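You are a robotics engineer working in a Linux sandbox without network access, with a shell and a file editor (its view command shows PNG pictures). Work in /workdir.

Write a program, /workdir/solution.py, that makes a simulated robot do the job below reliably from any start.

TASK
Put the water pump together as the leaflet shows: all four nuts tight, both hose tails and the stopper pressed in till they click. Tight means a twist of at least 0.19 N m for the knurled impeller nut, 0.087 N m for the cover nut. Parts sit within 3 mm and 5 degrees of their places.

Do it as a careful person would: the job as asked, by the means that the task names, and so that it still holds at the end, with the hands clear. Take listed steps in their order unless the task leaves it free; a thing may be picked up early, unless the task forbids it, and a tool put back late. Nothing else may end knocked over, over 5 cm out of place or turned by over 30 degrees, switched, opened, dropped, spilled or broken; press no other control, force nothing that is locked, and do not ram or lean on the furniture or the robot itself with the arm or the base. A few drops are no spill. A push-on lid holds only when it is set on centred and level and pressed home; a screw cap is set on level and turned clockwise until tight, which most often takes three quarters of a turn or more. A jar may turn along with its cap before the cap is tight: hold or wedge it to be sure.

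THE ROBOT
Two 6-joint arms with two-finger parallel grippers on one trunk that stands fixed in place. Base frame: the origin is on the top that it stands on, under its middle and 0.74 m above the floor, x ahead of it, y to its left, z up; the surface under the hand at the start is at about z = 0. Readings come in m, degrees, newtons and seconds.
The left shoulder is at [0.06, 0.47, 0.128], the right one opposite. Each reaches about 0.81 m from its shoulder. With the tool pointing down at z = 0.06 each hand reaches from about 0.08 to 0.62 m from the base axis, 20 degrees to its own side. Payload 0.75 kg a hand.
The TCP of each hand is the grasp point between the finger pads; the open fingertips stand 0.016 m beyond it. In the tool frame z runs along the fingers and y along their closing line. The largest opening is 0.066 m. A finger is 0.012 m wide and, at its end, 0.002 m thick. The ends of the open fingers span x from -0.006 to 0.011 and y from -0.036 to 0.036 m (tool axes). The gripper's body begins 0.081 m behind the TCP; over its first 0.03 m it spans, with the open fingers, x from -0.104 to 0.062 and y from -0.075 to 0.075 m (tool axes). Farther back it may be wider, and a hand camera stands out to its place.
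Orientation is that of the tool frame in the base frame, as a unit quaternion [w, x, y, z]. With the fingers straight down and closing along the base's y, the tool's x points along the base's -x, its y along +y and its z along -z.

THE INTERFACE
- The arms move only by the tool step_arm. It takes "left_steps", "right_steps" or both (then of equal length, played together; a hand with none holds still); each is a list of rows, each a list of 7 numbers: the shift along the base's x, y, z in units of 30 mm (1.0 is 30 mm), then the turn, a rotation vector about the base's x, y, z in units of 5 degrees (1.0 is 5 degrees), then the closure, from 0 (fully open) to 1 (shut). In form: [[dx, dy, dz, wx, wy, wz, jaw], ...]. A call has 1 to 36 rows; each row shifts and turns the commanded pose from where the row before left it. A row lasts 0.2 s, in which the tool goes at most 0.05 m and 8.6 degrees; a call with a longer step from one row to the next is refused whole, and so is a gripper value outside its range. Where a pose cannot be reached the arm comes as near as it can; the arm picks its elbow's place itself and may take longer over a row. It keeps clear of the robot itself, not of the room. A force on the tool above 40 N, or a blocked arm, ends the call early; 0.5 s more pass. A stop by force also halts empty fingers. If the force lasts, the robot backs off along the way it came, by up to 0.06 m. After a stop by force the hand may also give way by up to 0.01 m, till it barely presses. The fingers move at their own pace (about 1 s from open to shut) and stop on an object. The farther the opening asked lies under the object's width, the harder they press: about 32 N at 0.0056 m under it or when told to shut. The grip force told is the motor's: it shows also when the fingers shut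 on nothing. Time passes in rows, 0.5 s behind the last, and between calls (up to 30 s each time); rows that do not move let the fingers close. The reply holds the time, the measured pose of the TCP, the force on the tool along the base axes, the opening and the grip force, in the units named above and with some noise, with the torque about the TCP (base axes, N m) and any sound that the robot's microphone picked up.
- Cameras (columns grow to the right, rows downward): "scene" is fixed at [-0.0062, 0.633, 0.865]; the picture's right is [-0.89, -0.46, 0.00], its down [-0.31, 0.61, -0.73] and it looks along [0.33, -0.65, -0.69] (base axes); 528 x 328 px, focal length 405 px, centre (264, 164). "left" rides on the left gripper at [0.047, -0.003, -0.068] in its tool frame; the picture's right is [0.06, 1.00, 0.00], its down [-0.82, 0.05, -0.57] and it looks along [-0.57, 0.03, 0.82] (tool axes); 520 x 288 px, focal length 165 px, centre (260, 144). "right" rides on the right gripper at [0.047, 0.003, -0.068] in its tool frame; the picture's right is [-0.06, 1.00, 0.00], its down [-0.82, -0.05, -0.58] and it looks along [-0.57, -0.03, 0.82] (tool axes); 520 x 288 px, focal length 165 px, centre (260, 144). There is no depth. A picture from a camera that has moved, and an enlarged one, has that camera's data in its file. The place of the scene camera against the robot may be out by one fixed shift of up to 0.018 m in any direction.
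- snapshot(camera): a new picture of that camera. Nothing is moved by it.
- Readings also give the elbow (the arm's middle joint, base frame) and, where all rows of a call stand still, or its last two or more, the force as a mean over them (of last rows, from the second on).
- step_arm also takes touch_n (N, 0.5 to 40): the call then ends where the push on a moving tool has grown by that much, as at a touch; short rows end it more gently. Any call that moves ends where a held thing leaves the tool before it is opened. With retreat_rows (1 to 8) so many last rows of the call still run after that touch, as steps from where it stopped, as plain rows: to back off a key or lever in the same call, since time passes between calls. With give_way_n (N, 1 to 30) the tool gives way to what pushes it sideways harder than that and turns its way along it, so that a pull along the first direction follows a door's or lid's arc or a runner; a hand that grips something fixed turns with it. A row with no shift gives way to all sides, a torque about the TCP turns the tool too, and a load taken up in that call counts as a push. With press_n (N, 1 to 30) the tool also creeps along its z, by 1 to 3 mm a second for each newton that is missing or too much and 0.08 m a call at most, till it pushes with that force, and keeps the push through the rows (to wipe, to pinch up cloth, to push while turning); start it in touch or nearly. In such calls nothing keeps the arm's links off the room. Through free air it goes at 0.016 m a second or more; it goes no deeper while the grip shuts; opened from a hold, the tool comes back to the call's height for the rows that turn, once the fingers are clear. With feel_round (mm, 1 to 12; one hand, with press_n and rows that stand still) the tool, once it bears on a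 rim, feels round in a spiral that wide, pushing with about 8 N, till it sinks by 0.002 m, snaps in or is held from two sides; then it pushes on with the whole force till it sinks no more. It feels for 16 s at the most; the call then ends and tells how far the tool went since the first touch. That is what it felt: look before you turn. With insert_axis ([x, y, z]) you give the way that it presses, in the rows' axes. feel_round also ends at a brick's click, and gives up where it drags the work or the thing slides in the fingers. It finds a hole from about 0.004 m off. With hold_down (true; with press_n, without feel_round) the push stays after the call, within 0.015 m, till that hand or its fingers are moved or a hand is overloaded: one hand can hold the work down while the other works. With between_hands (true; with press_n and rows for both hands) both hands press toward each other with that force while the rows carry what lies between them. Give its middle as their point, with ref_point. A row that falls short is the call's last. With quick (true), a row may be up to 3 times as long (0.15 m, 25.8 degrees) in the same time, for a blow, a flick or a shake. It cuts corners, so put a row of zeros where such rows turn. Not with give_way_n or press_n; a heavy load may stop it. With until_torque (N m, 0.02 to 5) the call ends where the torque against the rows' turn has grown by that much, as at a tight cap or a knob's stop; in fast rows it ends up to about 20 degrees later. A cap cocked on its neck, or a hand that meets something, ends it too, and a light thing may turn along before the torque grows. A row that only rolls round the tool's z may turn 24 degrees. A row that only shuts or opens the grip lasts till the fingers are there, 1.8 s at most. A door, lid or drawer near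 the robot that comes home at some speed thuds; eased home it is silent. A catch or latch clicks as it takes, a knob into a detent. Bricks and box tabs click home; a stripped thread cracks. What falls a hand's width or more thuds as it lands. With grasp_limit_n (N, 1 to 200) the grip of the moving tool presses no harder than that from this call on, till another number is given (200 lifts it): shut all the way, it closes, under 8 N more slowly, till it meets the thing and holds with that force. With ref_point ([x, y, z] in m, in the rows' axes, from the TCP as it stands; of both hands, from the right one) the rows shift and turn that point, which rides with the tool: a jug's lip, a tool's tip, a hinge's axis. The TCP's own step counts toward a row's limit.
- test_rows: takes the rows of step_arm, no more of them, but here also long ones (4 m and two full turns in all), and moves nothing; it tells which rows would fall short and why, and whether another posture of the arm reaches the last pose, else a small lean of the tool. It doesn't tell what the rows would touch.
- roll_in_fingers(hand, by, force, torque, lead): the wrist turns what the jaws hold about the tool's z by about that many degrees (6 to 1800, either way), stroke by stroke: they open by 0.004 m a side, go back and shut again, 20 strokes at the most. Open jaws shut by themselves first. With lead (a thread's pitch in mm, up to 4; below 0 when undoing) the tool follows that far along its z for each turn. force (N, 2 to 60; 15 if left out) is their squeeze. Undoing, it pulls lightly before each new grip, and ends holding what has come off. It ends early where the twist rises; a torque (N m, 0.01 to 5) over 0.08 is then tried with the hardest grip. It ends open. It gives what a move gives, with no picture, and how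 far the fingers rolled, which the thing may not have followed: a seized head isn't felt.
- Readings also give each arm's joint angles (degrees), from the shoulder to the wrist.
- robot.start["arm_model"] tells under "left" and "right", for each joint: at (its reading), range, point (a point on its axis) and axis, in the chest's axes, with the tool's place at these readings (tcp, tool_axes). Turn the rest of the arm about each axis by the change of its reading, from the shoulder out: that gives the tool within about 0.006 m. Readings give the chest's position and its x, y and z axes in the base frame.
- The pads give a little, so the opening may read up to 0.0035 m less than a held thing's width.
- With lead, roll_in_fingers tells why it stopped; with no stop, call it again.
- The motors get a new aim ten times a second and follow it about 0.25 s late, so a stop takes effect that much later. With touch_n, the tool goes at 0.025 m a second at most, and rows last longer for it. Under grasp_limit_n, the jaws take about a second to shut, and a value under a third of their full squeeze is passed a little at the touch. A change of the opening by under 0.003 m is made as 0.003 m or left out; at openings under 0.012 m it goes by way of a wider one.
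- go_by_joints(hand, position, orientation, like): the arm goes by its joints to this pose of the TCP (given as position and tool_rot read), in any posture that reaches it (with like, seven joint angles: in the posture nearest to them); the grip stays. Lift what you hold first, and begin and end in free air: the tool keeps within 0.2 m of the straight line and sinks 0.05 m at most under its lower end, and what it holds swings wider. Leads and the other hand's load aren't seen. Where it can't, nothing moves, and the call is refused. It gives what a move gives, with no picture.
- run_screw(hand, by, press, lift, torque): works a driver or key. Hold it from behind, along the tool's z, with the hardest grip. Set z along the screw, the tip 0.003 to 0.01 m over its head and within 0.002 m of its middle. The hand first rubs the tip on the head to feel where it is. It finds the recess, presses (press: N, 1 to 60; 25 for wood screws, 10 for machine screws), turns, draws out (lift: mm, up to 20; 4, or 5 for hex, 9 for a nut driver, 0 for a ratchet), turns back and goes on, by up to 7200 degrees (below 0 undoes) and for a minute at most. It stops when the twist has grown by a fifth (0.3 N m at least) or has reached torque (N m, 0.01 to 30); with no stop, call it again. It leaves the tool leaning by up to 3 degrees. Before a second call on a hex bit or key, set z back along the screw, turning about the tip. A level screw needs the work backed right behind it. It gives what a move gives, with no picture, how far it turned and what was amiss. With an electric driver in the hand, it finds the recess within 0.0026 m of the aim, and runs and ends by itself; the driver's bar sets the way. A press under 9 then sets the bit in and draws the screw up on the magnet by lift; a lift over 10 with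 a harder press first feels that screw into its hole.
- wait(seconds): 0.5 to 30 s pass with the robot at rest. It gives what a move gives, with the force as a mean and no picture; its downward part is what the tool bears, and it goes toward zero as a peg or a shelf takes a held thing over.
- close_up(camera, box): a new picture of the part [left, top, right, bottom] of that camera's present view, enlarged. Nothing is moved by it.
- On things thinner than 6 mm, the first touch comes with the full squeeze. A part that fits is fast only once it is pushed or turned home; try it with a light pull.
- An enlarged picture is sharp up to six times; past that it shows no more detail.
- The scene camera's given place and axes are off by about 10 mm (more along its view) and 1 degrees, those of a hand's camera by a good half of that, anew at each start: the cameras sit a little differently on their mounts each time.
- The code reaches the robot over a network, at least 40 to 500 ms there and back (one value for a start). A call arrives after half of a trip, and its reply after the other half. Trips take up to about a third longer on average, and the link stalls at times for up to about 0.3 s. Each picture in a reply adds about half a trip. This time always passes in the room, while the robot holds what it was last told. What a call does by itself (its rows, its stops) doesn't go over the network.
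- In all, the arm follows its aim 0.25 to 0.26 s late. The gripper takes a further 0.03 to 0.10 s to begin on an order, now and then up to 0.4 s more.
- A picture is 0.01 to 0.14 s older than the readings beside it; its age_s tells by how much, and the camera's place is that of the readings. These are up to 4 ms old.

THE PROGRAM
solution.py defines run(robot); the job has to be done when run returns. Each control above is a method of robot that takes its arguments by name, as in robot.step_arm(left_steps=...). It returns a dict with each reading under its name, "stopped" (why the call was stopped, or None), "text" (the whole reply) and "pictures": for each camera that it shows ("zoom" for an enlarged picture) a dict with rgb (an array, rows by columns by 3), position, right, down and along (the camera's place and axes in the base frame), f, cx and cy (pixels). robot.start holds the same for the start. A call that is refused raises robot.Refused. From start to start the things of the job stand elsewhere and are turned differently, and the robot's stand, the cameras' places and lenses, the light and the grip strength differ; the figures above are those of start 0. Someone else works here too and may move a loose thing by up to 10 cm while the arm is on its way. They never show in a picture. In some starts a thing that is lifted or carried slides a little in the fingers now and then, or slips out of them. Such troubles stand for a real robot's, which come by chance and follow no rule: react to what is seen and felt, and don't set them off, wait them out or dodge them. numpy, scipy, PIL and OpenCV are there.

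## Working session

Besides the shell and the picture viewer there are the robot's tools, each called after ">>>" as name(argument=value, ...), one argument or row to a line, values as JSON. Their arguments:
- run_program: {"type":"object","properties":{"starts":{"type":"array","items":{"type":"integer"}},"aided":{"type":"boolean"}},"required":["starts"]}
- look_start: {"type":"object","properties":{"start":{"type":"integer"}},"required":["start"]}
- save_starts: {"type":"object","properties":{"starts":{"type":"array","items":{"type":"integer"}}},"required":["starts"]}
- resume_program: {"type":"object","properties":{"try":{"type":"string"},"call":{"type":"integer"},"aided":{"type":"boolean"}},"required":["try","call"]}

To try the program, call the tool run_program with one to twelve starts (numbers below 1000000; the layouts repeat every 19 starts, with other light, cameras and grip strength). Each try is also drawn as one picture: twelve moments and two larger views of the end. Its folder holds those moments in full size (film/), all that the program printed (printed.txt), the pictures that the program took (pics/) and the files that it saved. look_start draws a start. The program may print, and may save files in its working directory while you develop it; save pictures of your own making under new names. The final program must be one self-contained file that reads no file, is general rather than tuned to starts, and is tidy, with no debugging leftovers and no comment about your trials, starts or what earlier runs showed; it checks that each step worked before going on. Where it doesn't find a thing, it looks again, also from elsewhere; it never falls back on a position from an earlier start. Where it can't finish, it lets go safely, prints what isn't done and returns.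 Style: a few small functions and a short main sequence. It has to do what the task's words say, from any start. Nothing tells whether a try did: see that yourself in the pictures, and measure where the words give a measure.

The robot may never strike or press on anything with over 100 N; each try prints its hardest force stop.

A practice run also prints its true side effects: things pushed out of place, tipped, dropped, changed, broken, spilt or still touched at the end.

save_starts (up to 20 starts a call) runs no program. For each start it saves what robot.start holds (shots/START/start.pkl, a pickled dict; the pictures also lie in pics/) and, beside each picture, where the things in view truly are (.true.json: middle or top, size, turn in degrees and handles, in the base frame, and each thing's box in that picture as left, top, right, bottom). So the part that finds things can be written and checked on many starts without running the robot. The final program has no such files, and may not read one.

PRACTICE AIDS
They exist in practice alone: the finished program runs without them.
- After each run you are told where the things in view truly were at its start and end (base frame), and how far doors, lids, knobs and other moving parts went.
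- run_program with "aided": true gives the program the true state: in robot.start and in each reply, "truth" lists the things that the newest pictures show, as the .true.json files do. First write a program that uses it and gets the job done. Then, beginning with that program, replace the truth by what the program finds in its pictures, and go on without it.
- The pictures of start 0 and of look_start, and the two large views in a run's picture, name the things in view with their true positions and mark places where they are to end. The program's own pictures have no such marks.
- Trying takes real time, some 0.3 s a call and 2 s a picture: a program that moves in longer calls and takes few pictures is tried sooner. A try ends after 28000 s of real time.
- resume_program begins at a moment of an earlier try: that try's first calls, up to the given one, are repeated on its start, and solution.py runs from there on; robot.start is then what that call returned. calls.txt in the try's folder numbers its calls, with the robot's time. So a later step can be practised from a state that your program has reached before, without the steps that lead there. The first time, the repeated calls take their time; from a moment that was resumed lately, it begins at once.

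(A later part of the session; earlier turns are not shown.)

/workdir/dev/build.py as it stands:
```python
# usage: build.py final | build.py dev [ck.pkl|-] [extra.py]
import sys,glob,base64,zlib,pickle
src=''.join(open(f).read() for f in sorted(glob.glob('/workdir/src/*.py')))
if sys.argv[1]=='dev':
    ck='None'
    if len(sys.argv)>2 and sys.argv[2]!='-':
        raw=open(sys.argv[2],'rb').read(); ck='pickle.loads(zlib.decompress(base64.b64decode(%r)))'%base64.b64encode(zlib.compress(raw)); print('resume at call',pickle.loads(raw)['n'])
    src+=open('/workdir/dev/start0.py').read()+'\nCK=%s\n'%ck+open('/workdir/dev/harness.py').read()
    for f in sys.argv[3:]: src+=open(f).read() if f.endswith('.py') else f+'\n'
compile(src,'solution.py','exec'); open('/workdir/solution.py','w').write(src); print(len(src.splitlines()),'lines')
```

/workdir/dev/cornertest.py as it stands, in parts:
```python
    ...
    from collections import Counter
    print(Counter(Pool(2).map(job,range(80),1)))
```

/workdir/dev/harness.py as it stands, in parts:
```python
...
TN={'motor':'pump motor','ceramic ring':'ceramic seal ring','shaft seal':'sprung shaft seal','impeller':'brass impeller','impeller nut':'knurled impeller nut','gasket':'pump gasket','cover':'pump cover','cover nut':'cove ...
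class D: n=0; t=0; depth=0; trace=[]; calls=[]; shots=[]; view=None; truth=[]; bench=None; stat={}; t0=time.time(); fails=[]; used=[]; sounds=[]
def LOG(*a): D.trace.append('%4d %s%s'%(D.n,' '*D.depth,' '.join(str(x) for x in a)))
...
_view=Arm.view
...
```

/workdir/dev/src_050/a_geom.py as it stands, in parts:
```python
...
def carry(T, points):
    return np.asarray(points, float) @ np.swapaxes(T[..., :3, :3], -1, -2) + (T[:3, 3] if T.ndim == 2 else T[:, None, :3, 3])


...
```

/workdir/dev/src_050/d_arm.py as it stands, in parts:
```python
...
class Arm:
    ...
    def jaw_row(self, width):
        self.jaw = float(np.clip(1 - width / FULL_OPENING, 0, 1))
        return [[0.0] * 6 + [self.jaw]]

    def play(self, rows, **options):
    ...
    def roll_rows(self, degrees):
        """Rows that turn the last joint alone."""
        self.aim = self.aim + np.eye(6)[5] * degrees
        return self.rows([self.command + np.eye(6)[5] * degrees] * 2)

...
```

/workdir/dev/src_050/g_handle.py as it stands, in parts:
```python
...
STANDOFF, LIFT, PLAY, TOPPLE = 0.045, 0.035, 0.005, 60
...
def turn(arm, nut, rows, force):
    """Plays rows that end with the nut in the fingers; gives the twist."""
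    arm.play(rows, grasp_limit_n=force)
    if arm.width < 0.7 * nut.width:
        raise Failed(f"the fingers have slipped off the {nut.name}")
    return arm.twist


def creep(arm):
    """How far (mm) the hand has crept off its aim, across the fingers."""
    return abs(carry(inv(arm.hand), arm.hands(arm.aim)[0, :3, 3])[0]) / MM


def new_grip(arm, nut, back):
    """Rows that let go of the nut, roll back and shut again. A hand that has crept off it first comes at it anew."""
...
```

```bash
cd /workdir && export OMP_NUM_THREADS=1; sed -i 's/range(80)/range(80,900)/' dev/cornertest.py; time python3 dev/cornertest.py
```

```text
82 cover nut 1 stuck True False [ 131. -363.    5.] r 128 [ 1.  -0.3  0. ]
88 cover nut 2 rake True False [ 186. -415.    5.] r 137 [ 0.8 -0.6  0. ]
90 cover nut 1 rake True False [ 141. -350.    5.] r 145 [-0.3 -0.9  0. ]
141 cover nut 3 rake True False [ 135. -353.    5.] r 139 [ 0.9 -0.4  0. ]
179 stopper rake True False [ 190. -394.    7.] r 150 [0.2 1.  0. ]
177 cover nut 2 rake True False [ 140. -335.    5.] r 157 [ 0.4 -0.9  0. ]
210 cover nut 3 stuck True False [ 139. -364.    5.] r 132 [ 0.9 -0.4  0. ]
213 cover nut 3 rake True False [ 189. -401.    5.] r 146 [-0.8  0.6  0. ]
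228 cover nut 3 stuck True False [ 144. -366.    5.] r 133 [-0. -1.  0.]
232 cover nut 3 stuck True False [ 139. -368.    5.] r 129 [-0.7  0.7  0. ]
259 cover nut 3 rake True False [ 191. -347.    5.] r 179 [-0.4  0.9  0. ]
270 cover nut 1 stuck True False [ 139. -368.    5.] r 129 [0.7 0.8 0. ]
300 stopper rake True False [ 189. -430.    7.] r 135 [ 0. -1.  0.]
317 cover nut 1 rake True False [ 189. -395.    5.] r 149 [-0.7  0.7  0. ]
325 cover nut 2 rake True False [ 191. -353.    5.] r 176 [0.3 0.9 0. ]
327 cover nut 3 stuck True False [ 192. -451.    5.] r 134 [ 0.1 -1.   0. ]
338 stopper rake True False [ 134. -327.    7.] r 161 [ 0.7 -0.8  0. ]
358 cover nut 3 aside True True [ 139. -320.    5.] r 169 [-0.8  0.6  0. ]
394 stopper rake True False [ 192. -293.    7.] r 221 [-0.3  0.9  0. ]
397 cover nut 1 aside True True [ 193. -364.    5.] r 170 [ 0.1 -1.   0. ]
426 cover nut 3 aside True True [ 190. -322.    5.] r 197 [-0.5 -0.9  0. ]
469 cover nut 2 stuck True False [ 139. -366.    5.] r 131 [-0.6 -0.8  0. ]
485 cover nut 2 rake True False [ 191. -330.    5.] r 192 [ 0.3 -0.9  0. ]
502 cover nut 2 rake True False [ 183. -390.    5.] r 147 [-0.8  0.6  0. ]
511 cover nut 2 stuck True False [ 192. -473.    5.] r 132 [0.3 1.  0. ]
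546 stopper rake True False [ 188. -377.    7.] r 159 [-0.3 -1.   0. ]
558 cover nut 3 stuck True False [ 192. -450.    5.] r 133 [-0.3  1.   0. ]
588 ceramic ring aside True True [ 135. -281.    5.] r 203 [0. 0. 1.]
591 cover nut 2 stuck True False [ 189. -429.    5.] r 136 [ 0.9 -0.3  0. ]
609 stopper rake True False [ 187. -344.    7.] r 179 [ 0.4 -0.9  0. ]
628 cover nut 3 aside True True [ 182. -384.    5.] r 150 [-0.1 -1.   0. ]
630 cover nut 2 rake True False [ 191. -330.    5.] r 192 [ 0.4 -0.9  0. ]
645 cover nut 2 rake True False [ 141. -326.    5.] r 165 [ 0.3 -0.9  0. ]
653 cover nut 3 rake True False [ 191. -319.    5.] r 200 [-0.4  0.9  0. ]
656 cover nut 1 rake True False [ 142. -346.    5.] r 149 [-0.2  1.   0. ]
662 stopper rake True False [ 190. -474.    7.] r 130 [0.2 1.  0. ]
680 black hose tail rake True False [ 176. -391.   13.] r 141 [ 0.5 -0.9  0. ]
705 cover nut 2 stuck True False [ 189. -450.    5.] r 131 [-0.7 -0.7  0. ]
719 stopper stuck True False [ 133. -352.    7.] r 139 [ 0.9 -0.5  0. ]
722 cover nut 2 rake True False [ 190. -378.    5.] r 160 [-0.5 -0.9  0. ]
769 orange hose tail aside True True [ 137. -341.   13.] r 150 [0. 1. 0.]
761 cover nut 3 stuck True False [ 140. -360.    5.] r 136 [-0.5  0.9  0. ]
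770 stopper stuck True False [ 193. -421.    7.] r 141 [-0.1 -1.   0. ]
813 stopper rake True False [ 134. -334.    7.] r 155 [0.7 0.8 0. ]
814 cover nut 2 rake True False [ 190. -414.    5.] r 141 [0.6 0.8 0. ]
824 stopper rake True False [ 186. -391.    7.] r 149 [0.5 0.8 0. ]
885 cover nut 1 rake True False [ 136. -347.    5.] r 145 [-1.   0.3  0. ]
890 cover nut 1 rake True False [ 186. -433.    5.] r 131 [-0.  1.  0.]
899 cover nut 1 rake True False [ 191. -398.    5.] r 149 [-0.4 -0.9  0. ]
Counter({'ok': 771, 'rake': 29, 'stuck': 14, 'aside': 6})
real	2m25.086s
user	4m44.161s
sys	0m0.853s
```

```bash
cd /workdir && for r in 103 105 107 110; do grep -A1 "tighten" runs/049_start$r/trace.txt | grep -v '^--' | sed -E 's/ +/ /g' | paste - - | cut -c1-230; done; ls dev/*.py | xargs grep -l "roll_in_fingers"
```

```text
 541 tighten r impeller nut 40	 551 = True 21 11 4 41 52 35 26 37 22 1
 716 tighten r cover nut 1 48	 726 = True 5 11 6 15 22 13 13 20 13 2
 849 tighten l cover nut 2 48	 862 = True 5 1 5 25 3 -2 4 20 6 0 9 25 -5
 963 tighten r cover nut 3 48	 974 = True 15 20 8 16 15 12 7 18 14 10 5
 455 tighten r impeller nut 40	 468 = True 6 5 7 6 13 15 26 6 2 32 46 50 4
 682 tighten r cover nut 1 48	 697 = True 3 5 7 15 19 25 2 8 3 1 16 24 15 8 4
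 855 tighten l cover nut 2 48	 865 = True 0 -6 24 4 -2 16 -8 -2 21 -1
 955 tighten r cover nut 3 48	 962 = True 14 12 8 20 7 24 5
 452 tighten r impeller nut 40	 457 arrive r [ 0.1 -0. 0.1] x3
 670 tighten r cover nut 1 48	 674 = True 22 23 25 3
 764 tighten r cover nut 2 48	 774 = True -7 4 14 -11 -9 19 -9 -8 28 -7
 870 tighten r cover nut 3 48	 876 = True 24 23 15 17 23 -3
 461 tighten r impeller nut 40	 466 arrive r [ 0.3 0.7 -0.5] x3
 702 tighten r cover nut 1 48	 714 = True 12 -1 -3 -14 9 12 8 5 17 10 7 2
 853 tighten l cover nut 2 48	 866 = True -3 -3 16 19 2 -1 10 21 -2 -8 11 28 -4
 963 tighten r cover nut 3 48	 972 = True 14 21 20 14 6 27 10 22 3
```

```bash
cd /workdir && cat > dev/tightcheck.py <<'E'
_tighten=tighten
def tighten(arm,nut,stroke):
    ok=_tighten(arm,nut,stroke)
    def yaw():
        m=carry(nut.place,nut.shape.middle); _view(arm,m,.02)
        c=[t for t in D.truth if t['name']==TN[nut.name.rstrip('123 ')] and norm(m-t['centre'])<.025]
        return c[0]['yaw'] if c else np.nan
    if ok:
        y0=yaw(); turned=stroke/2
        for k in range(3):
            arm.play(new_grip(arm,nut,turned),grasp_limit_n=200); s=f'{arm.twist*100:.0f}/{(y0-yaw()+90)%360-90:.0f}'
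            for turned in range(5,31,5):
                tw=turn(arm,nut,arm.roll_rows(5),200); s+=f' {tw*100:.0f}/{(y0-yaw()+90)%360-90:.0f}'
                if creep(arm)>4 or tw>nut.thread.twist*3: break
            LOG('CHECK',nut.name,s)
        arm.play(arm.jaw_row(nut.width + PLAY) + arm.roll_rows(stroke / 2 - turned))
    return ok
E
python3 dev/build.py dev - dev/tightcheck.py
```

```text
1929 lines
```

>>> run_program(
  starts=[230,212,213,214,215,216,217,218,223,249,220,224],
  aided=true,
)

```text
start 230: the program ran to its end; ended at 3037 s after 1446 calls; force stops 0; side effects: none; picture: runs/052_start230/film.png
truly, at the start (base frame, m): ceramic seal ring middle [0.449, -0.165, 0.016], turned -137.0 degrees; sprung shaft seal middle [0.257, -0.262, 0.019], turned 166.0 degrees; brass impeller middle [0.281, 0.151, 0.019], turned -9.0 degrees; pump gasket middle [0.4, 0.095, 0.026], turned -90.0 degrees; pump cover middle [0.347, -0.517, 0.044], turned 116.0 degrees; inlet strainer middle [0.176, 0.0, 0.012], turned -90.0 degrees; knurled impeller nut middle [0.31, -0.323, 0.018], turned 33.0 degrees; cover nut middle [0.32, -0.272, 0.017], turned -175.0 degrees; black hose tail middle [0.189, -0.343, 0.017], turned -150.0 degrees; orange hose tail middle [0.36, -0.314, 0.026], turned -94.0 degrees; priming stopper middle [0.185, -0.132, 0.007], turned -155.0 degrees; pump motor middle [0.33, -0.15, 0.098], turned -90.0 degrees; nut driver middle [0.5, -0.35, 0.027], turned -90.0 degrees; pump work board middle [0.475, -0.15, 0.006], turned -90.0 degrees
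truly, at the end (base frame, m): brass impeller middle [0.33, -0.149, 0.166], turned 8.0 degrees; pump gasket middle [0.331, -0.149, 0.138], turned -91.0 degrees; pump cover middle [0.33, -0.148, 0.174], turned -90.0 degrees; inlet strainer middle [0.33, -0.13, 0.234], turned -23.0 degrees; cover nut middle [0.379, -0.149, 0.157], turned -138.0 degrees; cover nut middle [0.306, -0.106, 0.157], turned 57.0 degrees; black hose tail middle [0.33, -0.13, 0.217], turned -168.0 degrees; orange hose tail middle [0.33, -0.165, 0.217], turned -106.0 degrees; priming stopper middle [0.354, -0.148, 0.207], turned 7.0 degrees; nut driver middle [0.5, -0.35, 0.027], turned -90.0 degrees; pump motor middle [0.33, -0.149, 0.098], turned -90.0 degrees
0:p1 1:p1P1 2:p1 3:p1s1 4:p1 5:p1 6:k2p1s1 7:p1s1 8:p1s1 9:p2P1 10:p1P1 11:p1P1 12:k5p7!6 real 3980

start 212: the program ran to its end; ended at 2896 s after 1347 calls; force stops 0; side effects: none; picture: runs/052_start212/film.png
truly, at the start (base frame, m): ceramic seal ring middle [0.21, -0.011, 0.016], turned -32.0 degrees; sprung shaft seal middle [0.209, 0.226, 0.019], turned -43.0 degrees; brass impeller middle [0.286, 0.368, 0.019], turned -26.0 degrees; pump gasket middle [0.4, 0.295, 0.026], turned -90.0 degrees; pump cover middle [0.37, -0.271, 0.046], turned 177.0 degrees; inlet strainer middle [0.336, 0.193, 0.028], turned -46.0 degrees; knurled impeller nut middle [0.187, 0.062, 0.006], turned -95.0 degrees; cover nut middle [0.22, -0.132, 0.017], turned -176.0 degrees; cover nut middle [0.227, 0.081, 0.017], turned -176.0 degrees; cover nut middle [0.384, -0.058, 0.017], turned -175.0 degrees; black hose tail middle [0.208, 0.142, 0.026], turned 81.0 degrees; orange hose tail middle [0.474, 0.113, 0.026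], turned 67.0 degrees; priming stopper middle [0.19, -0.3, 0.007], turned -60.0 degrees; pump motor middle [0.33, 0.05, 0.098], turned -90.0 degrees; gasket rest middle [0.4, 0.295, 0.018], turned -90.0 degrees; nut driver middle [0.5, -0.15, 0.027], turned -90.0 degrees
truly, at the end (base frame, m): ceramic seal ring middle [0.33, 0.05, 0.141], turned -88.0 degrees; sprung shaft seal middle [0.331, 0.049, 0.153], turned -117.0 degrees; brass impeller middle [0.331, 0.049, 0.166], turned -136.0 degrees; pump gasket middle [0.331, 0.05, 0.138], turned -90.0 degrees; pump cover middle [0.33, 0.051, 0.174], turned -90.0 degrees; inlet strainer middle [0.33, 0.068, 0.234], turned 49.0 degrees; knurled impeller nut middle [0.331, 0.05, 0.179], turned 150.0 degrees; cover nut middle [0.306, 0.092, 0.157], turned -172.0 degrees; cover nut middle [0.306, 0.007, 0.157], turned 163.0 degrees; black hose tail middle [0.33, 0.068, 0.217], turned 60.0 degrees; orange hose tail middle [0.33, 0.033, 0.217], turned -180.0 degrees; priming stopper middle [0.354, 0.05, 0.207], turned -148.0 degrees; gasket rest middle [0.4, 0.295, 0.018], turned -90.0 degrees
0:p1 1:p1P1 2:p1 3:p1s1 4:p1 5:k2p1 6:p1s1!1 7:p1s1 8:p1s1 9:k2p1P1 10:p1P1 11:p1P1 12:p1 real 3724

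start 213: the program ran to its end; ended at 3031 s after 1562 calls; force stops 0; side effects: none; picture: runs/052_start213/film.png
truly, at the start (base frame, m): ceramic seal ring middle [0.187, 0.091, 0.01], turned -71.0 degrees; sprung shaft seal middle [0.475, 0.133, 0.019], turned 104.0 degrees; brass impeller middle [0.193, 0.277, 0.016], turned 17.0 degrees; pump gasket middle [0.4, 0.245, 0.026], turned -90.0 degrees; pump cover middle [0.367, -0.337, 0.046], turned -117.0 degrees; inlet strainer middle [0.247, 0.118, 0.028], turned -87.0 degrees; knurled impeller nut middle [0.298, 0.315, 0.018], turned -40.0 degrees; cover nut middle [0.477, -0.01, 0.017], turned -175.0 degrees; cover nut middle [0.338, -0.185, 0.017], turned -174.0 degrees; cover nut middle [0.412, -0.2, 0.017], turned -174.0 degrees; orange hose tail middle [0.227, 0.028, 0.026], turned -175.0 degrees; priming stopper middle [0.204, -0.075, 0.019], turned -119.0 degrees; pump motor middle [0.33, 0.0, 0.098], turned -90.0 degrees; gasket rest middle [0.4, 0.245, 0.018], turned -90.0 degrees; pump leaflet middle [0.644, 0.13, 0.145], turned -90.0 degrees; pump work board middle [0.475, 0.0, 0.006], turned -90.0 degrees
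truly, at the end (base frame, m): sprung shaft seal middle [0.331, 0.0, 0.153], turned 142.0 degrees; brass impeller middle [0.33, 0.0, 0.166], turned 132.0 degrees; pump gasket middle [0.33, 0.0, 0.138], turned -90.0 degrees; pump cover middle [0.33, 0.001, 0.174], turned -90.0 degrees; inlet strainer middle [0.33, 0.019, 0.234], turned -165.0 degrees; knurled impeller nut middle [0.33, 0.0, 0.179], turned 133.0 degrees; cover nut middle [0.306, 0.043, 0.157], turned -137.0 degrees; cover nut middle [0.306, -0.042, 0.157], turned -176.0 degrees; cover nut middle [0.379, 0.0, 0.157], turned -104.0 degrees; black hose tail middle [0.33, 0.019, 0.217], turned -47.0 degrees; orange hose tail middle [0.33, -0.016, 0.217], turned -87.0 degrees; priming stopper middle [0.354, 0.001, 0.207], turned 177.0 degrees; gasket rest middle [0.4, 0.245, 0.018], turned -90.0 degrees
0:p1 1:p1P1 2:p1 3:p2s1 4:p1 5:p2 6:p1s7!7 7:k2p1s1 8:p1s1 9:k2p1P1 10:k2p2P1 11:k2p1P1 12:p1 real 3733

start 214: the program ran to its end; ended at 3328 s after 1467 calls; force stops 0; side effects: none; picture: runs/052_start214/film.png
truly, at the start (base frame, m): ceramic seal ring middle [0.33, 0.161, 0.016], turned 91.0 degrees; sprung shaft seal middle [0.211, 0.036, 0.019], turned -85.0 degrees; brass impeller middle [0.196, 0.386, 0.018], turned 71.0 degrees; pump gasket middle [0.4, 0.295, 0.026], turned -90.0 degrees; pump cover middle [0.36, -0.312, 0.044], turned 91.0 degrees; inlet strainer middle [0.445, 0.104, 0.028], turned 164.0 degrees; knurled impeller nut middle [0.2, 0.097, 0.018], turned -13.0 degrees; cover nut middle [0.327, -0.06, 0.017], turned -176.0 degrees; cover nut middle [0.376, -0.189, 0.017], turned -176.0 degrees; cover nut middle [0.43, -0.06, 0.017], turned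 -176.0 degrees; black hose tail middle [0.49, 0.168, 0.026], turned 157.0 degrees; orange hose tail middle [0.448, 0.058, 0.026], turned 104.0 degrees; priming stopper middle [0.239, -0.275, 0.019], turned -132.0 degrees; pump motor middle [0.33, 0.05, 0.098], turned -90.0 degrees; gasket rest middle [0.4, 0.295, 0.018], turned -90.0 degrees; pump work board middle [0.475, 0.05, 0.006], turned -90.0 degrees
truly, at the end (base frame, m): ceramic seal ring middle [0.331, 0.049, 0.141], turned 91.0 degrees; brass impeller middle [0.331, 0.049, 0.166], turned 178.0 degrees; pump gasket middle [0.331, 0.05, 0.138], turned 150.0 degrees; pump cover middle [0.33, 0.049, 0.174], turned -90.0 degrees; inlet strainer middle [0.33, 0.067, 0.234], turned 177.0 degrees; cover nut middle [0.307, 0.092, 0.157], turned 68.0 degrees; cover nut middle [0.38, 0.049, 0.157], turned -85.0 degrees; cover nut middle [0.307, 0.007, 0.157], turned -148.0 degrees; black hose tail middle [0.33, 0.067, 0.217], turned 153.0 degrees; orange hose tail middle [0.331, 0.032, 0.217], turned 136.0 degrees; priming stopper middle [0.354, 0.049, 0.207], turned -151.0 degrees; gasket rest middle [0.4, 0.295, 0.018], turned -90.0 degrees
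0:p1 1:p1P1 2:p1 3:p1s1 4:p1 5:k2p1 6:p2s1 7:k2p1s1 8:k2p1s1 9:p1P1 10:p1P1 11:k3p1P1!1 12:p1 real 4259

start 215: the program ran to its end; ended at 3256 s after 1376 calls; force stops 1, the hardest at 42 N; side effects: none; picture: runs/052_start215/film.png
truly, at the start (base frame, m): ceramic seal ring middle [0.429, 0.164, 0.016], turned 175.0 degrees; sprung shaft seal middle [0.231, 0.193, 0.019], turned 46.0 degrees; brass impeller middle [0.139, 0.113, 0.016], turned 84.0 degrees; pump gasket middle [0.35, 0.245, 0.026], turned -90.0 degrees; pump cover middle [0.206, -0.317, 0.046], turned -40.0 degrees; inlet strainer middle [0.177, 0.006, 0.028], turned -71.0 degrees; knurled impeller nut middle [0.288, 0.363, 0.012], turned 3.0 degrees; cover nut middle [0.277, 0.159, 0.017], turned -173.0 degrees; cover nut middle [0.125, -0.215, 0.005], turned -79.0 degrees; cover nut middle [0.362, -0.334, 0.017], turned -174.0 degrees; black hose tail middle [0.129, -0.074, 0.013], turned 171.0 degrees; orange hose tail middle [0.375, 0.104, 0.026], turned -115.0 degrees; priming stopper middle [0.247, -0.124, 0.019], turned 23.0 degrees; pump motor middle [0.28, 0.0, 0.098], turned -90.0 degrees; gasket rest middle [0.35, 0.245, 0.018], turned -90.0 degrees; pump leaflet middle [0.594, 0.13, 0.145], turned -90.0 degrees
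truly, at the end (base frame, m): ceramic seal ring middle [0.281, 0.0, 0.141], turned 94.0 degrees; sprung shaft seal middle [0.281, 0.001, 0.153], turned 140.0 degrees; pump gasket middle [0.28, 0.0, 0.138], turned 150.0 degrees; pump cover middle [0.279, 0.001, 0.174], turned -91.0 degrees; inlet strainer middle [0.28, 0.019, 0.234], turned -10.0 degrees; knurled impeller nut middle [0.281, 0.001, 0.179], turned 108.0 degrees; cover nut middle [0.33, 0.001, 0.157], turned 43.0 degrees; cover nut middle [0.256, -0.042, 0.157], turned -3.0 degrees; cover nut middle [0.256, 0.043, 0.157], turned 163.0 degrees; black hose tail middle [0.28, 0.018, 0.217], turned 6.0 degrees; orange hose tail middle [0.279, -0.017, 0.217], turned -164.0 degrees; priming stopper middle [0.304, 0.001, 0.207], turned -62.0 degrees; gasket rest middle [0.35, 0.245, 0.018], turned -90.0 degrees
0:p1 1:p1P1!1 2:p1 3:k2p1s1 4:p1 5:k2p1 6:p2s1!1 7:p1s1 8:p3s1 9:p1P1 10:k2p1P1 11:k2p1P1 12:p1 real 4370

start 216: the program ran to its end; ended at 2748 s after 1335 calls; force stops 0; side effects: none; picture: runs/052_start216/film.png
truly, at the start (base frame, m): ceramic seal ring middle [0.364, 0.15, 0.016], turned 82.0 degrees; sprung shaft seal middle [0.115, 0.067, 0.019], turned 43.0 degrees; brass impeller middle [0.131, 0.325, 0.019], turned -9.0 degrees; pump gasket middle [0.3, 0.245, 0.026], turned -90.0 degrees; pump cover middle [0.3, -0.255, 0.046], turned -90.0 degrees; inlet strainer middle [0.075, 0.199, 0.012], turned -85.0 degrees; knurled impeller nut middle [0.399, -0.041, 0.018], turned -93.0 degrees; cover nut middle [0.192, -0.304, 0.017], turned -176.0 degrees; black hose tail middle [0.162, -0.113, 0.026], turned -32.0 degrees; orange hose tail middle [0.25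, -0.35, 0.025], turned 162.0 degrees; priming stopper middle [0.222, -0.179, 0.019], turned 92.0 degrees; pump motor middle [0.23, 0.0, 0.098], turned -90.0 degrees; gasket rest middle [0.3, 0.245, 0.018], turned -90.0 degrees; nut driver middle [0.4, -0.2, 0.027], turned -90.0 degrees; pump leaflet middle [0.544, 0.13, 0.145], turned -90.0 degrees; pump work board middle [0.375, 0.0, 0.006], turned -90.0 degrees
truly, at the end (base frame, m): ceramic seal ring middle [0.23, 0.0, 0.141], turned 11.0 degrees; brass impeller middle [0.23, 0.0, 0.166], turned 106.0 degrees; pump gasket middle [0.231, 0.0, 0.138], turned 30.0 degrees; pump cover middle [0.23, 0.001, 0.174], turned -90.0 degrees; inlet strainer middle [0.23, 0.018, 0.234], turned 77.0 degrees; knurled impeller nut middle [0.23, 0.0, 0.179], turned -100.0 degrees; cover nut middle [0.206, 0.043, 0.157], turned 104.0 degrees; black hose tail middle [0.23, 0.019, 0.217], turned -104.0 degrees; orange hose tail middle [0.23, -0.016, 0.217], turned -44.0 degrees; priming stopper middle [0.254, 0.001, 0.207], turned -71.0 degrees; gasket rest middle [0.3, 0.245, 0.018], turned -90.0 degrees; nut driver middle [0.4, -0.2, 0.027], turned -90.0 degrees
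0:p1 1:p1P1 2:p1 3:p1s1 4:p1 5:p1 6:p1s2!1 7:k2p1s1 8:k2p1s1 9:p1P1 10:k2p1P1 11:p1P1 12:p2 real 3688

start 217: the program ran to its end; ended at 3821 s after 1860 calls; force stops 0; side effects: none; picture: runs/052_start217/film.png
truly, at the start (base frame, m): ceramic seal ring middle [0.236, 0.354, 0.014], turned -104.0 degrees; sprung shaft seal middle [0.442, 0.267, 0.019], turned 15.0 degrees; brass impeller middle [0.154, 0.101, 0.019], turned 118.0 degrees; pump gasket middle [0.35, 0.245, 0.026], turned -90.0 degrees; pump cover middle [0.348, -0.358, 0.045], turned 108.0 degrees; inlet strainer middle [0.123, 0.028, 0.012], turned 95.0 degrees; knurled impeller nut middle [0.239, 0.144, 0.018], turned 103.0 degrees; cover nut middle [0.303, -0.104, 0.017], turned -173.0 degrees; cover nut middle [0.23, -0.103, 0.017], turned -174.0 degrees; cover nut middle [0.21, -0.333, 0.017], turned -174.0 degrees; black hose tail middle [0.162, -0.067, 0.026], turned -78.0 degrees; orange hose tail middle [0.285, -0.21, 0.026], turned 93.0 degrees; priming stopper middle [0.418, -0.059, 0.019], turned 112.0 degrees; gasket rest middle [0.35, 0.245, 0.018], turned -90.0 degrees; pump motor middle [0.28, 0.0, 0.098], turned -90.0 degrees; pump leaflet middle [0.594, 0.13, 0.145], turned -90.0 degrees
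truly, at the end (base frame, m): ceramic seal ring middle [0.28, 0.002, 0.141], turned 67.0 degrees; sprung shaft seal middle [0.281, 0.002, 0.153], turned 53.0 degrees; pump gasket middle [0.28, 0.001, 0.138], turned -91.0 degrees; pump cover middle [0.28, 0.001, 0.174], turned -91.0 degrees; inlet strainer middle [0.28, 0.019, 0.234], turned 90.0 degrees; knurled impeller nut middle [0.281, 0.002, 0.179], turned 72.0 degrees; cover nut middle [0.33, 0.002, 0.157], turned -160.0 degrees; cover nut middle [0.256, -0.041, 0.157], turned -173.0 degrees; black hose tail middle [0.28, 0.019, 0.217], turned 152.0 degrees; orange hose tail middle [0.28, -0.016, 0.217], turned -91.0 degrees; priming stopper middle [0.304, 0.001, 0.207], turned -86.0 degrees; gasket rest middle [0.35, 0.245, 0.018], turned -90.0 degrees
0:p1 1:p1P1 2:p1 3:p1s1 4:p1 5:p1 6:k2p25s1 7:p1s1 8:p3s1 9:k2p1P1 10:p1P1 11:p1P1 12:k2p1 real 4904

start 218: the program ran to its end; ended at 2570 s after 1298 calls; force stops 0; side effects: none; picture: runs/052_start218/film.png
truly, at the start (base frame, m): ceramic seal ring middle [0.208, 0.035, 0.016], turned 29.0 degrees; sprung shaft seal middle [0.187, 0.12, 0.012], turned 56.0 degrees; brass impeller middle [0.22, 0.419, 0.019], turned 29.0 degrees; pump gasket middle [0.4, 0.395, 0.026], turned -90.0 degrees; pump cover middle [0.294, -0.219, 0.043], turned 93.0 degrees; inlet strainer middle [0.461, 0.146, 0.028], turned -2.0 degrees; knurled impeller nut middle [0.207, 0.181, 0.018], turned 30.0 degrees; cover nut middle [0.319, 0.24, 0.017], turned -175.0 degrees; cover nut middle [0.283, 0.059, 0.017], turned -176.0 degrees; cover nut middle [0.421, 0.156, 0.017], turned -176.0 degrees; black hose tail middle [0.389, -0.091,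 0.026], turned -149.0 degrees; orange hose tail middle [0.217, -0.114, 0.026], turned 144.0 degrees; priming stopper middle [0.234, 0.133, 0.019], turned -122.0 degrees; gasket rest middle [0.4, 0.395, 0.018], turned -90.0 degrees; pump motor middle [0.33, 0.15, 0.098], turned -90.0 degrees; pump leaflet middle [0.644, 0.28, 0.145], turned -90.0 degrees
truly, at the end (base frame, m): brass impeller middle [0.331, 0.149, 0.166], turned -108.0 degrees; pump gasket middle [0.331, 0.149, 0.138], turned -90.0 degrees; pump cover middle [0.331, 0.148, 0.174], turned -90.0 degrees; inlet strainer middle [0.331, 0.166, 0.234], turned 40.0 degrees; cover nut middle [0.306, 0.107, 0.157], turned -133.0 degrees; cover nut middle [0.306, 0.192, 0.157], turned 78.0 degrees; black hose tail middle [0.331, 0.166, 0.217], turned 75.0 degrees; orange hose tail middle [0.331, 0.131, 0.217], turned -55.0 degrees; priming stopper middle [0.355, 0.148, 0.207], turned 172.0 degrees; gasket rest middle [0.4, 0.395, 0.018], turned -90.0 degrees; pump motor middle [0.331, 0.149, 0.098], turned -90.0 degrees
0:p1 1:p1P1 2:p1 3:p1s1 4:p1 5:k2p1 6:k2p1s1 7:p1s1 8:k2p1s1 9:p1P1 10:p1P1 11:p2P1 12:p1 real 3363

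start 223: the program ran to its end; ended at 3027 s after 1368 calls; force stops 1, the hardest at 40 N; side effects: none; picture: runs/052_start223/film.png
truly, at the start (base frame, m): ceramic seal ring middle [0.266, 0.172, 0.016], turned -84.0 degrees; sprung shaft seal middle [0.329, 0.19, 0.019], turned 179.0 degrees; brass impeller middle [0.14, 0.34, 0.016], turned 164.0 degrees; pump gasket middle [0.35, 0.295, 0.026], turned -90.0 degrees; pump cover middle [0.346, -0.222, 0.046], turned 19.0 degrees; inlet strainer middle [0.212, 0.347, 0.028], turned 36.0 degrees; knurled impeller nut middle [0.223, -0.121, 0.018], turned 97.0 degrees; cover nut middle [0.169, -0.131, 0.017], turned -176.0 degrees; cover nut middle [0.432, 0.036, 0.017], turned -176.0 degrees; cover nut middle [0.18, 0.125, 0.017], turned -175.0 degrees; black hose tail middle [0.403, 0.17, 0.026], turned -17.0 degrees; orange hose tail middle [0.435, 0.083, 0.026], turned -29.0 degrees; priming stopper middle [0.352, -0.123, 0.019], turned 134.0 degrees; pump motor middle [0.28, 0.05, 0.098], turned -90.0 degrees; gasket rest middle [0.35, 0.295, 0.018], turned -90.0 degrees; pump leaflet middle [0.594, 0.18, 0.145], turned -90.0 degrees
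truly, at the end (base frame, m): ceramic seal ring middle [0.281, 0.049, 0.141], turned 170.0 degrees; sprung shaft seal middle [0.28, 0.049, 0.153], turned 94.0 degrees; pump gasket middle [0.281, 0.05, 0.138], turned -91.0 degrees; pump cover middle [0.281, 0.049, 0.174], turned -90.0 degrees; inlet strainer middle [0.281, 0.066, 0.234], turned 155.0 degrees; cover nut middle [0.256, 0.007, 0.157], turned 128.0 degrees; black hose tail middle [0.281, 0.066, 0.217], turned -178.0 degrees; orange hose tail middle [0.281, 0.031, 0.217], turned -149.0 degrees; priming stopper middle [0.305, 0.049, 0.207], turned -135.0 degrees; gasket rest middle [0.35, 0.295, 0.018], turned -90.0 degrees
0:k2p1!1 1:p1P1 2:p1 3:p2s1 4:p1 5:k2p1 6:p1s1 7:p1s1 8:k2p1s1 9:p1P1 10:k2p1P1 11:k2p1P1 12:p2 real 3998

start 249: the program ran to its end; ended at 2648 s after 1316 calls; force stops 0; side effects: none; picture: runs/052_start249/film.png
truly, at the start (base frame, m): ceramic seal ring middle [0.449, -0.165, 0.016], turned -137.0 degrees; sprung shaft seal middle [0.257, -0.262, 0.019], turned 166.0 degrees; brass impeller middle [0.281, 0.151, 0.019], turned -9.0 degrees; pump gasket middle [0.4, 0.095, 0.026], turned -90.0 degrees; pump cover middle [0.347, -0.517, 0.044], turned 116.0 degrees; inlet strainer middle [0.176, 0.0, 0.012], turned -90.0 degrees; knurled impeller nut middle [0.31, -0.323, 0.018], turned 33.0 degrees; cover nut middle [0.188, -0.384, 0.005], turned -84.0 degrees; cover nut middle [0.32, -0.272, 0.017], turned -175.0 degrees; cover nut middle [0.214, -0.076, 0.017], turned -176.0 degrees; black hose tail middle [0.189, -0.343, 0.017], turned -150.0 degrees; orange hose tail middle [0.36, -0.314, 0.026], turned -94.0 degrees; priming stopper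 middle [0.185, -0.132, 0.007], turned -155.0 degrees; pump motor middle [0.33, -0.15, 0.098], turned -90.0 degrees; nut driver middle [0.5, -0.35, 0.027], turned -90.0 degrees; pump work board middle [0.475, -0.15, 0.006], turned -90.0 degrees
truly, at the end (base frame, m): brass impeller middle [0.331, -0.149, 0.166], turned 12.0 degrees; pump gasket middle [0.33, -0.148, 0.138], turned -90.0 degrees; pump cover middle [0.33, -0.15, 0.174], turned -89.0 degrees; inlet strainer middle [0.331, -0.132, 0.234], turned 107.0 degrees; cover nut middle [0.306, -0.192, 0.157], turned -91.0 degrees; cover nut middle [0.306, -0.107, 0.157], turned 87.0 degrees; black hose tail middle [0.33, -0.132, 0.217], turned -158.0 degrees; orange hose tail middle [0.331, -0.167, 0.217], turned -104.0 degrees; priming stopper middle [0.354, -0.149, 0.207], turned 15.0 degrees; nut driver middle [0.5, -0.35, 0.027], turned -90.0 degrees; pump motor middle [0.331, -0.149, 0.098], turned -90.0 degrees
0:p1 1:k2p1P1!1 2:p1 3:p1s1 4:p1 5:p1 6:k2p1s1 7:p1s1 8:p1s1 9:p1P1 10:p1P1 11:p1P1 12:k2p1 real 3627

start 220: the program ran to its end; ended at 3136 s after 1582 calls; force stops 1, the hardest at 45 N; side effects: none; picture: runs/052_start220/film.png
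truly, at the start (base frame, m): ceramic seal ring middle [0.33, -0.135, 0.016], turned 39.0 degrees; sprung shaft seal middle [0.441, 0.254, 0.019], turned -77.0 degrees; brass impeller middle [0.14, 0.299, 0.016], turned -159.0 degrees; pump gasket middle [0.35, 0.245, 0.026], turned -90.0 degrees; pump cover middle [0.301, -0.307, 0.046], turned 0.0 degrees; inlet strainer middle [0.401, 0.114, 0.028], turned 7.0 degrees; knurled impeller nut middle [0.196, -0.146, 0.018], turned -10.0 degrees; cover nut middle [0.182, -0.093, 0.017], turned -175.0 degrees; cover nut middle [0.138, -0.23, 0.005], turned 141.0 degrees; cover nut middle [0.162, -0.003, 0.017], turned -175.0 degrees; black hose tail middle [0.214, -0.295, 0.026], turned 1.0 degrees; orange hose tail middle [0.243, -0.19, 0.026], turned 36.0 degrees; priming stopper middle [0.303, -0.212, 0.019], turned 136.0 degrees; pump motor middle [0.28, 0.0, 0.098], turned -90.0 degrees; nut driver middle [0.45, -0.2, 0.027], turned -90.0 degrees; pump work board middle [0.425, 0.0, 0.006], turned -90.0 degrees
truly, at the end (base frame, m): ceramic seal ring middle [0.281, 0.0, 0.141], turned -9.0 degrees; pump gasket middle [0.28, 0.001, 0.138], turned 150.0 degrees; pump cover middle [0.28, 0.0, 0.174], turned -90.0 degrees; inlet strainer middle [0.28, 0.017, 0.234], turned 36.0 degrees; cover nut middle [0.329, 0.0, 0.157], turned -151.0 degrees; cover nut middle [0.256, -0.042, 0.157], turned 15.0 degrees; black hose tail middle [0.28, 0.018, 0.217], turned -175.0 degrees; orange hose tail middle [0.28, -0.017, 0.217], turned -101.0 degrees; priming stopper middle [0.304, 0.0, 0.207], turned -106.0 degrees; gasket rest middle [0.35, 0.245, 0.018], turned -90.0 degrees
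0:p1 1:p1P1!1 2:k2p1!1 3:p1s1 4:p1 5:k2p1!1 6:k2p1s8!7 7:p1s1 8:k2p1s1 9:k2p1P1!1 10:p1P1 11:p1P1 12:p1 real 4013

start 224: the program ran to its end; ended at 2857 s after 1385 calls; force stops 0; side effects: none; picture: runs/052_start224/film.png
truly, at the start (base frame, m): ceramic seal ring middle [0.38, 0.055, 0.016], turned -166.0 degrees; sprung shaft seal middle [0.214, 0.29, 0.019], turned -88.0 degrees; brass impeller middle [0.234, 0.221, 0.019], turned -34.0 degrees; pump gasket middle [0.4, 0.195, 0.026], turned -90.0 degrees; pump cover middle [0.302, -0.336, 0.046], turned -112.0 degrees; inlet strainer middle [0.217, -0.12, 0.028], turned -15.0 degrees; knurled impeller nut middle [0.468, 0.074, 0.018], turned 55.0 degrees; cover nut middle [0.185, 0.017, 0.005], turned 107.0 degrees; black hose tail middle [0.182, -0.174, 0.015], turned 129.0 degrees; orange hose tail middle [0.466, -0.049, 0.026], turned -174.0 degrees; priming stopper middle [0.435, -0.39, 0.019], turned -119.0 degrees; pump motor middle [0.33, -0.05, 0.098], turned -90.0 degrees; nut driver middle [0.5, -0.25, 0.027], turned -90.0 degrees; pump work board middle [0.475, -0.05, 0.006], turned -90.0 degrees; gasket rest middle [0.4, 0.195, 0.018], turned -90.0 degrees
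truly, at the end (base frame, m): ceramic seal ring middle [0.331, -0.049, 0.141], turned -129.0 degrees; brass impeller middle [0.33, -0.049, 0.166], turned 39.0 degrees; pump gasket middle [0.331, -0.048, 0.138], turned 151.0 degrees; pump cover middle [0.33, -0.048, 0.174], turned -90.0 degrees; inlet strainer middle [0.33, -0.031, 0.234], turned 58.0 degrees; knurled impeller nut middle [0.331, -0.049, 0.179], turned 81.0 degrees; cover nut middle [0.306, -0.092, 0.157], turned 14.0 degrees; cover nut middle [0.306, -0.007, 0.157], turned 156.0 degrees; black hose tail middle [0.33, -0.03, 0.217], turned 156.0 degrees; orange hose tail middle [0.33, -0.065, 0.217], turned -120.0 degrees; priming stopper middle [0.354, -0.048, 0.207], turned 179.0 degrees
0:p1 1:k2p1P1!1 2:p1 3:p1s1 4:p1 5:p1 6:p1s1 7:k2p2s1 8:k2p1s1 9:p2P1 10:p3P1 11:k2p2P1 12:p1 real 3863
```

```bash
cd /workdir; for r in 212 214 215 216 217 218 223 224 230 249; do echo $r; grep CHECK runs/052_start$r/trace.txt | sed -E 's/^ *[0-9]+ +CHECK //; s/impeller nut/I/; s/cover nut /C/' | awk '{k=$1; $1=""; if(k!=p){printf "%s%s:",(NR>1?"\n":""),k} else printf " |"; printf "%s",$0; p=k} END{print ""}' ; done | cut -c1-170
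```

```text
212
I: -2/0 36/0 32/1 27/1 16/1 11/1 1/1 | -9/1 44/1 34/2 26/2 19/2 12/2 0/2 | 0/2 49/3 40/3 36/3 20/4 14/4 3/4
C1: 7/0 27/1 | 9/1 25/1 26/2 | 4/2 26/3 26/3
C2: 5/0 19/1 17/1 15/1 10/1 9/2 3/2 | 3/2 20/2 19/2 8/3 16/3 11/3 5/3 | 5/3 11/3 15/3 12/4 15/4 19/4 10/4
C3: -11/-1 -9/-1 11/-1 22/0 21/0 24/1 19/1 | -10/1 -10/1 7/1 28/1 | -9/1 -4/1 10/1 19/1 23/2 25/2 21/2
214
I: -4/0 37/0 31/0 24/0 14/0 4/0 3/0 | -5/0 38/1 30/1 27/1 18/1 8/1 -8/1 | 10/1 52/2 47/2 35/3 -0/3
C1: -5/0 10/0 2/0 0/0 2/0 15/0 24/1 | -6/1 9/1 5/1 -5/0 2/0 14/0 24/1 | -8/1 5/1 3/1 4/1 -1/0 16/0 28/1
C2: 6/0 8/0 6/1 7/1 1/1 4/1 -7/1 | -0/1 12/1 5/1 8/1 11/1 -4/1 -7/1 | -1/1 15/1 9/1 8/2 5/2 -3/2 -3/2
C3: -6/0 -1/0 -9/0 -8/-1 -4/-1 15/-1 31/-1 | -2/0 -1/0 0/0 -3/-1 1/-1 17/-1 30/-1 | -8/0 0/0 0/0 -5/-1 1/-1 14/-1 20/0
215
I: -7/0 38/0 32/1 25/1 19/1 11/1 -2/1 | 9/1 46/1 47/2 46/3 19/3 | 4/3 49/3 39/4 29/4 25/5 16/5 14/5
C1: -6/0 17/1 25/1 24/2 18/3 15/3 14/3 | -3/3 12/3 22/4 22/5 19/5 21/5 17/6 | -2/6 3/6 16/6 26/6 21/7 18/7 16/8
C2: -9/-1 -3/-1 12/-1 23/0 22/1 17/1 24/1 | -11/1 -6/1 5/1 23/1 17/2 22/2 19/3 | -9/3 -9/3 0/2 18/3 26/3
C3: 2/1 19/1 18/2 19/2 14/2 17/3 17/3 | 0/3 22/3 18/4 21/4 24/5 13/5 17/5 | 6/5 19/5 20/6 24/7 22/7 26/7 12/7
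216
I: -14/0 1/0 12/0 52/0 51/1 42/2 39/2 | -5/2 3/2 5/2 32/2 56/3 48/3 43/4 | 1/4 6/4 -5/4 23/4 54/4 49/4 42/5
C1: -2/0 14/1 11/2 13/3 12/3 8/3 5/3 | 1/3 14/5 17/6 17/7 14/8 14/8 11/8 | 2/9 18/10 21/12 19/13 18/14 13/15 18/15
C2: -11/0 9/0 24/2 26/5 | -10/5 2/4 13/5 21/7 20/8 26/8 | -16/8 -5/8 -0/8 17/9 24/10 23/11 27/12
C3: -8/0 -9/0 -1/0 13/0 17/0 18/1 23/1 | -9/1 -7/1 -4/1 13/1 21/2 19/2 19/2 | -7/2 -9/2 -8/2 7/2 20/2 28/3
217
I: 11/0 44/1 41/2 44/2 24/2 | 5/2 45/3 45/4 42/4 32/4 | 1/4 54/5 48/5 44/6 33/6 26/6 18/6
C1: -4/0 9/0 6/0 -1/0 -4/0 -3/-1 4/-1 | -9/-1 11/-1 3/-1 1/-1 -8/-1 -4/-1 3/-1 | -4/-1 12/-1 4/-1 3/-1 -3/-1 -1/-1 5/-1
C2: -1/0 1/0 18/1 16/1 18/2 12/2 18/2 | -9/2 2/2 13/2 16/3 16/3 19/4 17/4 | -18/4 -4/4 10/4 20/5 15/5 14/6 20/6
C3: 5/0 20/0 18/1 10/1 14/1 16/1 14/1 | 7/1 18/1 11/2 11/2 20/2 15/2 6/2 | 2/2 16/3 14/3 15/3 15/3 10/3 16/3
218
I: -4/0 32/0 54/1 51/2 42/2 41/3 10/3 | -8/3 8/3 45/3 56/3 45/4 44/4 35/5 | -9/5 2/5 28/5 58/5
C1: -10/0 -11/0 7/0 18/0 25/1 25/1 22/2 | -16/2 -9/2 -1/2 12/2 27/2 | -10/2 -10/2 -6/2 13/2 27/3
C2: -3/0 15/0 4/0 -0/0 -5/0 2/0 -6/0 | -3/0 7/0 10/0 -3/0 -1/0 2/0 -5/-1 | -2/-1 12/0 11/0 -4/0 1/0 -6/0 -6/-1
C3: -6/0 20/1 21/1 25/2 19/2 13/2 14/3 | -2/2 12/2 19/3 21/3 22/4 20/4 20/4 | -7/4 3/4 19/5 21/5 21/6 15/6 20/6
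223
I: -2/0 3/0 3/0 43/0 53/1 41/2 39/2 | -1/2 3/2 -2/2 29/2 58/3 | -1/3 2/3 -5/3 20/3 50/3 54/4 55/5
C1: -11/0 17/0 24/1 22/3 25/3 25/4 20/4 | -4/4 -2/4 14/4 31/5 | -9/5 2/5 14/5 25/5 24/6 24/6 25/7
C2: -6/0 -6/0 -7/0 -6/0 3/0 15/1 19/1 | -7/1 -5/1 -6/1 -10/1 -3/1 15/1 21/2 | -4/2 2/2 -7/2 -9/2 -0/2 9/2 23/3
C3: -0/0 16/1 14/1 8/1 -3/1 -2/1 -6/1 | 1/1 15/1 12/2 11/2 8/2 -2/2 -2/2 | -4/2 16/2 17/2 7/2 3/2 -3/2 -4/2
224
I: -1/0 12/0 5/0 -6/0 29/0 60/1 | -4/1 13/1 8/1 -9/1 24/1 56/1 56/2 | -3/2 15/2 12/2 -3/2 10/2 53/2 60/3
C1: -4/0 10/0 7/0 -4/0 -6/0 -4/0 -4/0 | -5/0 5/0 8/0 -4/0 -2/0 -8/0 -8/-1 | -4/-1 7/-1 4/-1 5/-1 -4/-1 -4/-1 -10/-1
C2: -4/0 -5/0 -4/0 1/0 5/0 30/0 | -5/0 -0/0 -8/0 -6/0 5/-1 29/0 | -6/0 -5/0 -5/0 0/0 9/-1 29/0
C3: -1/0 8/0 10/0 7/0 8/0 6/0 4/0 | -8/0 8/0 13/0 11/0 1/0 1/0 1/0 | -9/0 18/0 7/0 12/1 1/1 1/1 -4/0
230
I: -12/0 32/0 55/1 47/1 45/2 43/2 26/3 | -14/3 14/2 49/3 52/3 45/4 46/4 41/5 | -7/5 1/5 41/5 55/5 54/6 46/7 43/7
C1: 5/0 19/3 16/4 18/6 14/7 15/8 10/8 | -3/8 13/8 23/10 22/11 18/12 20/13 16/14 | -8/14 1/13 15/14 17/15 22/17 16/18 17/19
C2: -0/0 17/2 16/3 15/3 14/4 13/4 14/4 | 0/4 19/6 19/7 15/8 19/8 14/8 14/8 | 4/9 21/11 22/12 20/13 18/14 17/14 18/14
C3: -2/0 -2/0 -0/0 -5/0 -11/0 6/0 23/0 | -10/0 -4/0 -3/0 -2/0 -10/0 3/0 18/0 | -4/0 0/0 2/0 -8/0 -7/0 8/0 23/0
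249
I: -7/0 33/0 54/0 50/1 44/1 34/2 28/2 | -7/2 15/2 49/2 53/3 45/3 36/4 30/4 | -4/4 -1/4 38/4 61/5
C1: 1/0 16/2 14/3 11/3 13/4 8/4 7/4 | 0/4 20/6 13/7 18/8 12/9 6/9 10/9 | 2/9 18/11 19/12 18/13 16/14 16/14 11/14
C2: -1/0 5/0 -3/0 -2/0 -4/0 6/0 22/0 | -5/0 6/0 2/0 1/0 -6/0 -2/0 23/0 | -7/0 7/0 0/0 3/0 -2/0 -3/0 23/1
C3: -13/0 9/0 5/0 3/0 -0/-1 -0/-1 15/-1 | -1/-1 3/-1 8/-1 1/-1 -0/-1 3/-1 20/-1 | -9/-1 9/-1 -0/-1 7/-1 10/-1 5/-1 19/-1
```

```bash
cd /workdir && for r in 213 220; do echo == $r; awk '/#### cover nut 1/{f=1} /#### cover nut 2/{f=0} f' runs/052_start$r/trace.txt | grep -E "stroke_plan|!!|CHECK|= True|= False|STOP" | sed -E 's/ +/ /g' | cut -c1-130; done
```

```text
== 213
 648 stroke_plan cover nut 1 left lean 20 stroke 48
 655 !! see_on_seat Failed('the cover nut 1 is not on the pump')
 663 !! arrive Failed('the left hand does not get to its place')
 676 stroke_plan cover nut 1 left lean 20 stroke 48
 740 STOP step_arm stopped in row 11 (left hand): the held thing left the tool; the commanded pose is now the measured one
 740 !! play Failed('the left hand lost its hold or fell short')
 754 stroke_plan cover nut 1 left lean 20 stroke 48
 762 !! arrive Failed('the left hand does not get to its place')
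 773 stroke_plan cover nut 1 left lean 20 stroke 48
 784 !! arrive Failed('the left hand does not get to its place')
 795 stroke_plan cover nut 1 left lean 20 stroke 48
 814 !! turn Failed('the fingers have slipped off the cover nut 1')
 826 stroke_plan cover nut 1 left lean 20 stroke 48
 854 STOP step_arm stopped in row 2 (left hand): the held thing left the tool; the commanded pose is now the measured one
 854 !! play Failed('the left hand lost its hold or fell short')
 868 stroke_plan cover nut 1 left lean 20 stroke 48
 892 = True -1 -2 8 -1 21 17 15
 897 CHECK cover nut 1 12/0 30/0
 911 CHECK cover nut 1 7/0 15/1 23/1 16/1 5/1 2/1 8/1
 915 CHECK cover nut 1 3/1 28/1
 917 = True z 212 204 184 177 182 181 178 178 180 181 178 211
== 220
 728 stroke_plan cover nut 1 left lean 15 stroke 48
 777 STOP step_arm stopped in row 11 (left hand): the held thing left the tool; the commanded pose is now the measured one
 777 !! play Failed('the left hand lost its hold or fell short')
 790 stroke_plan cover nut 1 left lean 15 stroke 48
 810 !! turn Failed('the fingers have slipped off the cover nut 1')
 822 stroke_plan cover nut 1 left lean 15 stroke 48
 839 !! turn Failed('the fingers have slipped off the cover nut 1')
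 852 stroke_plan cover nut 1 left lean 15 stroke 48
 868 !! turn Failed('the fingers have slipped off the cover nut 1')
 879 stroke_plan cover nut 1 left lean 15 stroke 48
 894 !! turn Failed('the fingers have slipped off the cover nut 1')
 906 stroke_plan cover nut 1 left lean 15 stroke 48
 923 STOP step_arm stopped in row 11 (left hand): the held thing left the tool; the commanded pose is now the measured one
 923 !! play Failed('the left hand lost its hold or fell short')
 937 stroke_plan cover nut 1 left lean 15 stroke 48
 954 !! turn Failed('the fingers have slipped off the cover nut 1')
 967 stroke_plan cover nut 1 left lean 15 stroke 48
 997 = True 5 -8 -7 25 5 -10 -1 19 -6 -4 -6 14 -4
1012 CHECK cover nut 1 -1/0 9/0 1/0 5/0 4/0 1/0 18/0
1026 CHECK cover nut 1 -14/0 9/0 6/0 -2/0 -1/0 12/0 20/0
1040 CHECK cover nut 1 -12/0 12/0 9/0 7/0 6/0 13/0 29/0
1042 = True z 226 212 175 176 188 180 181 181 180 180 180 180 181 181 176 176 178
```

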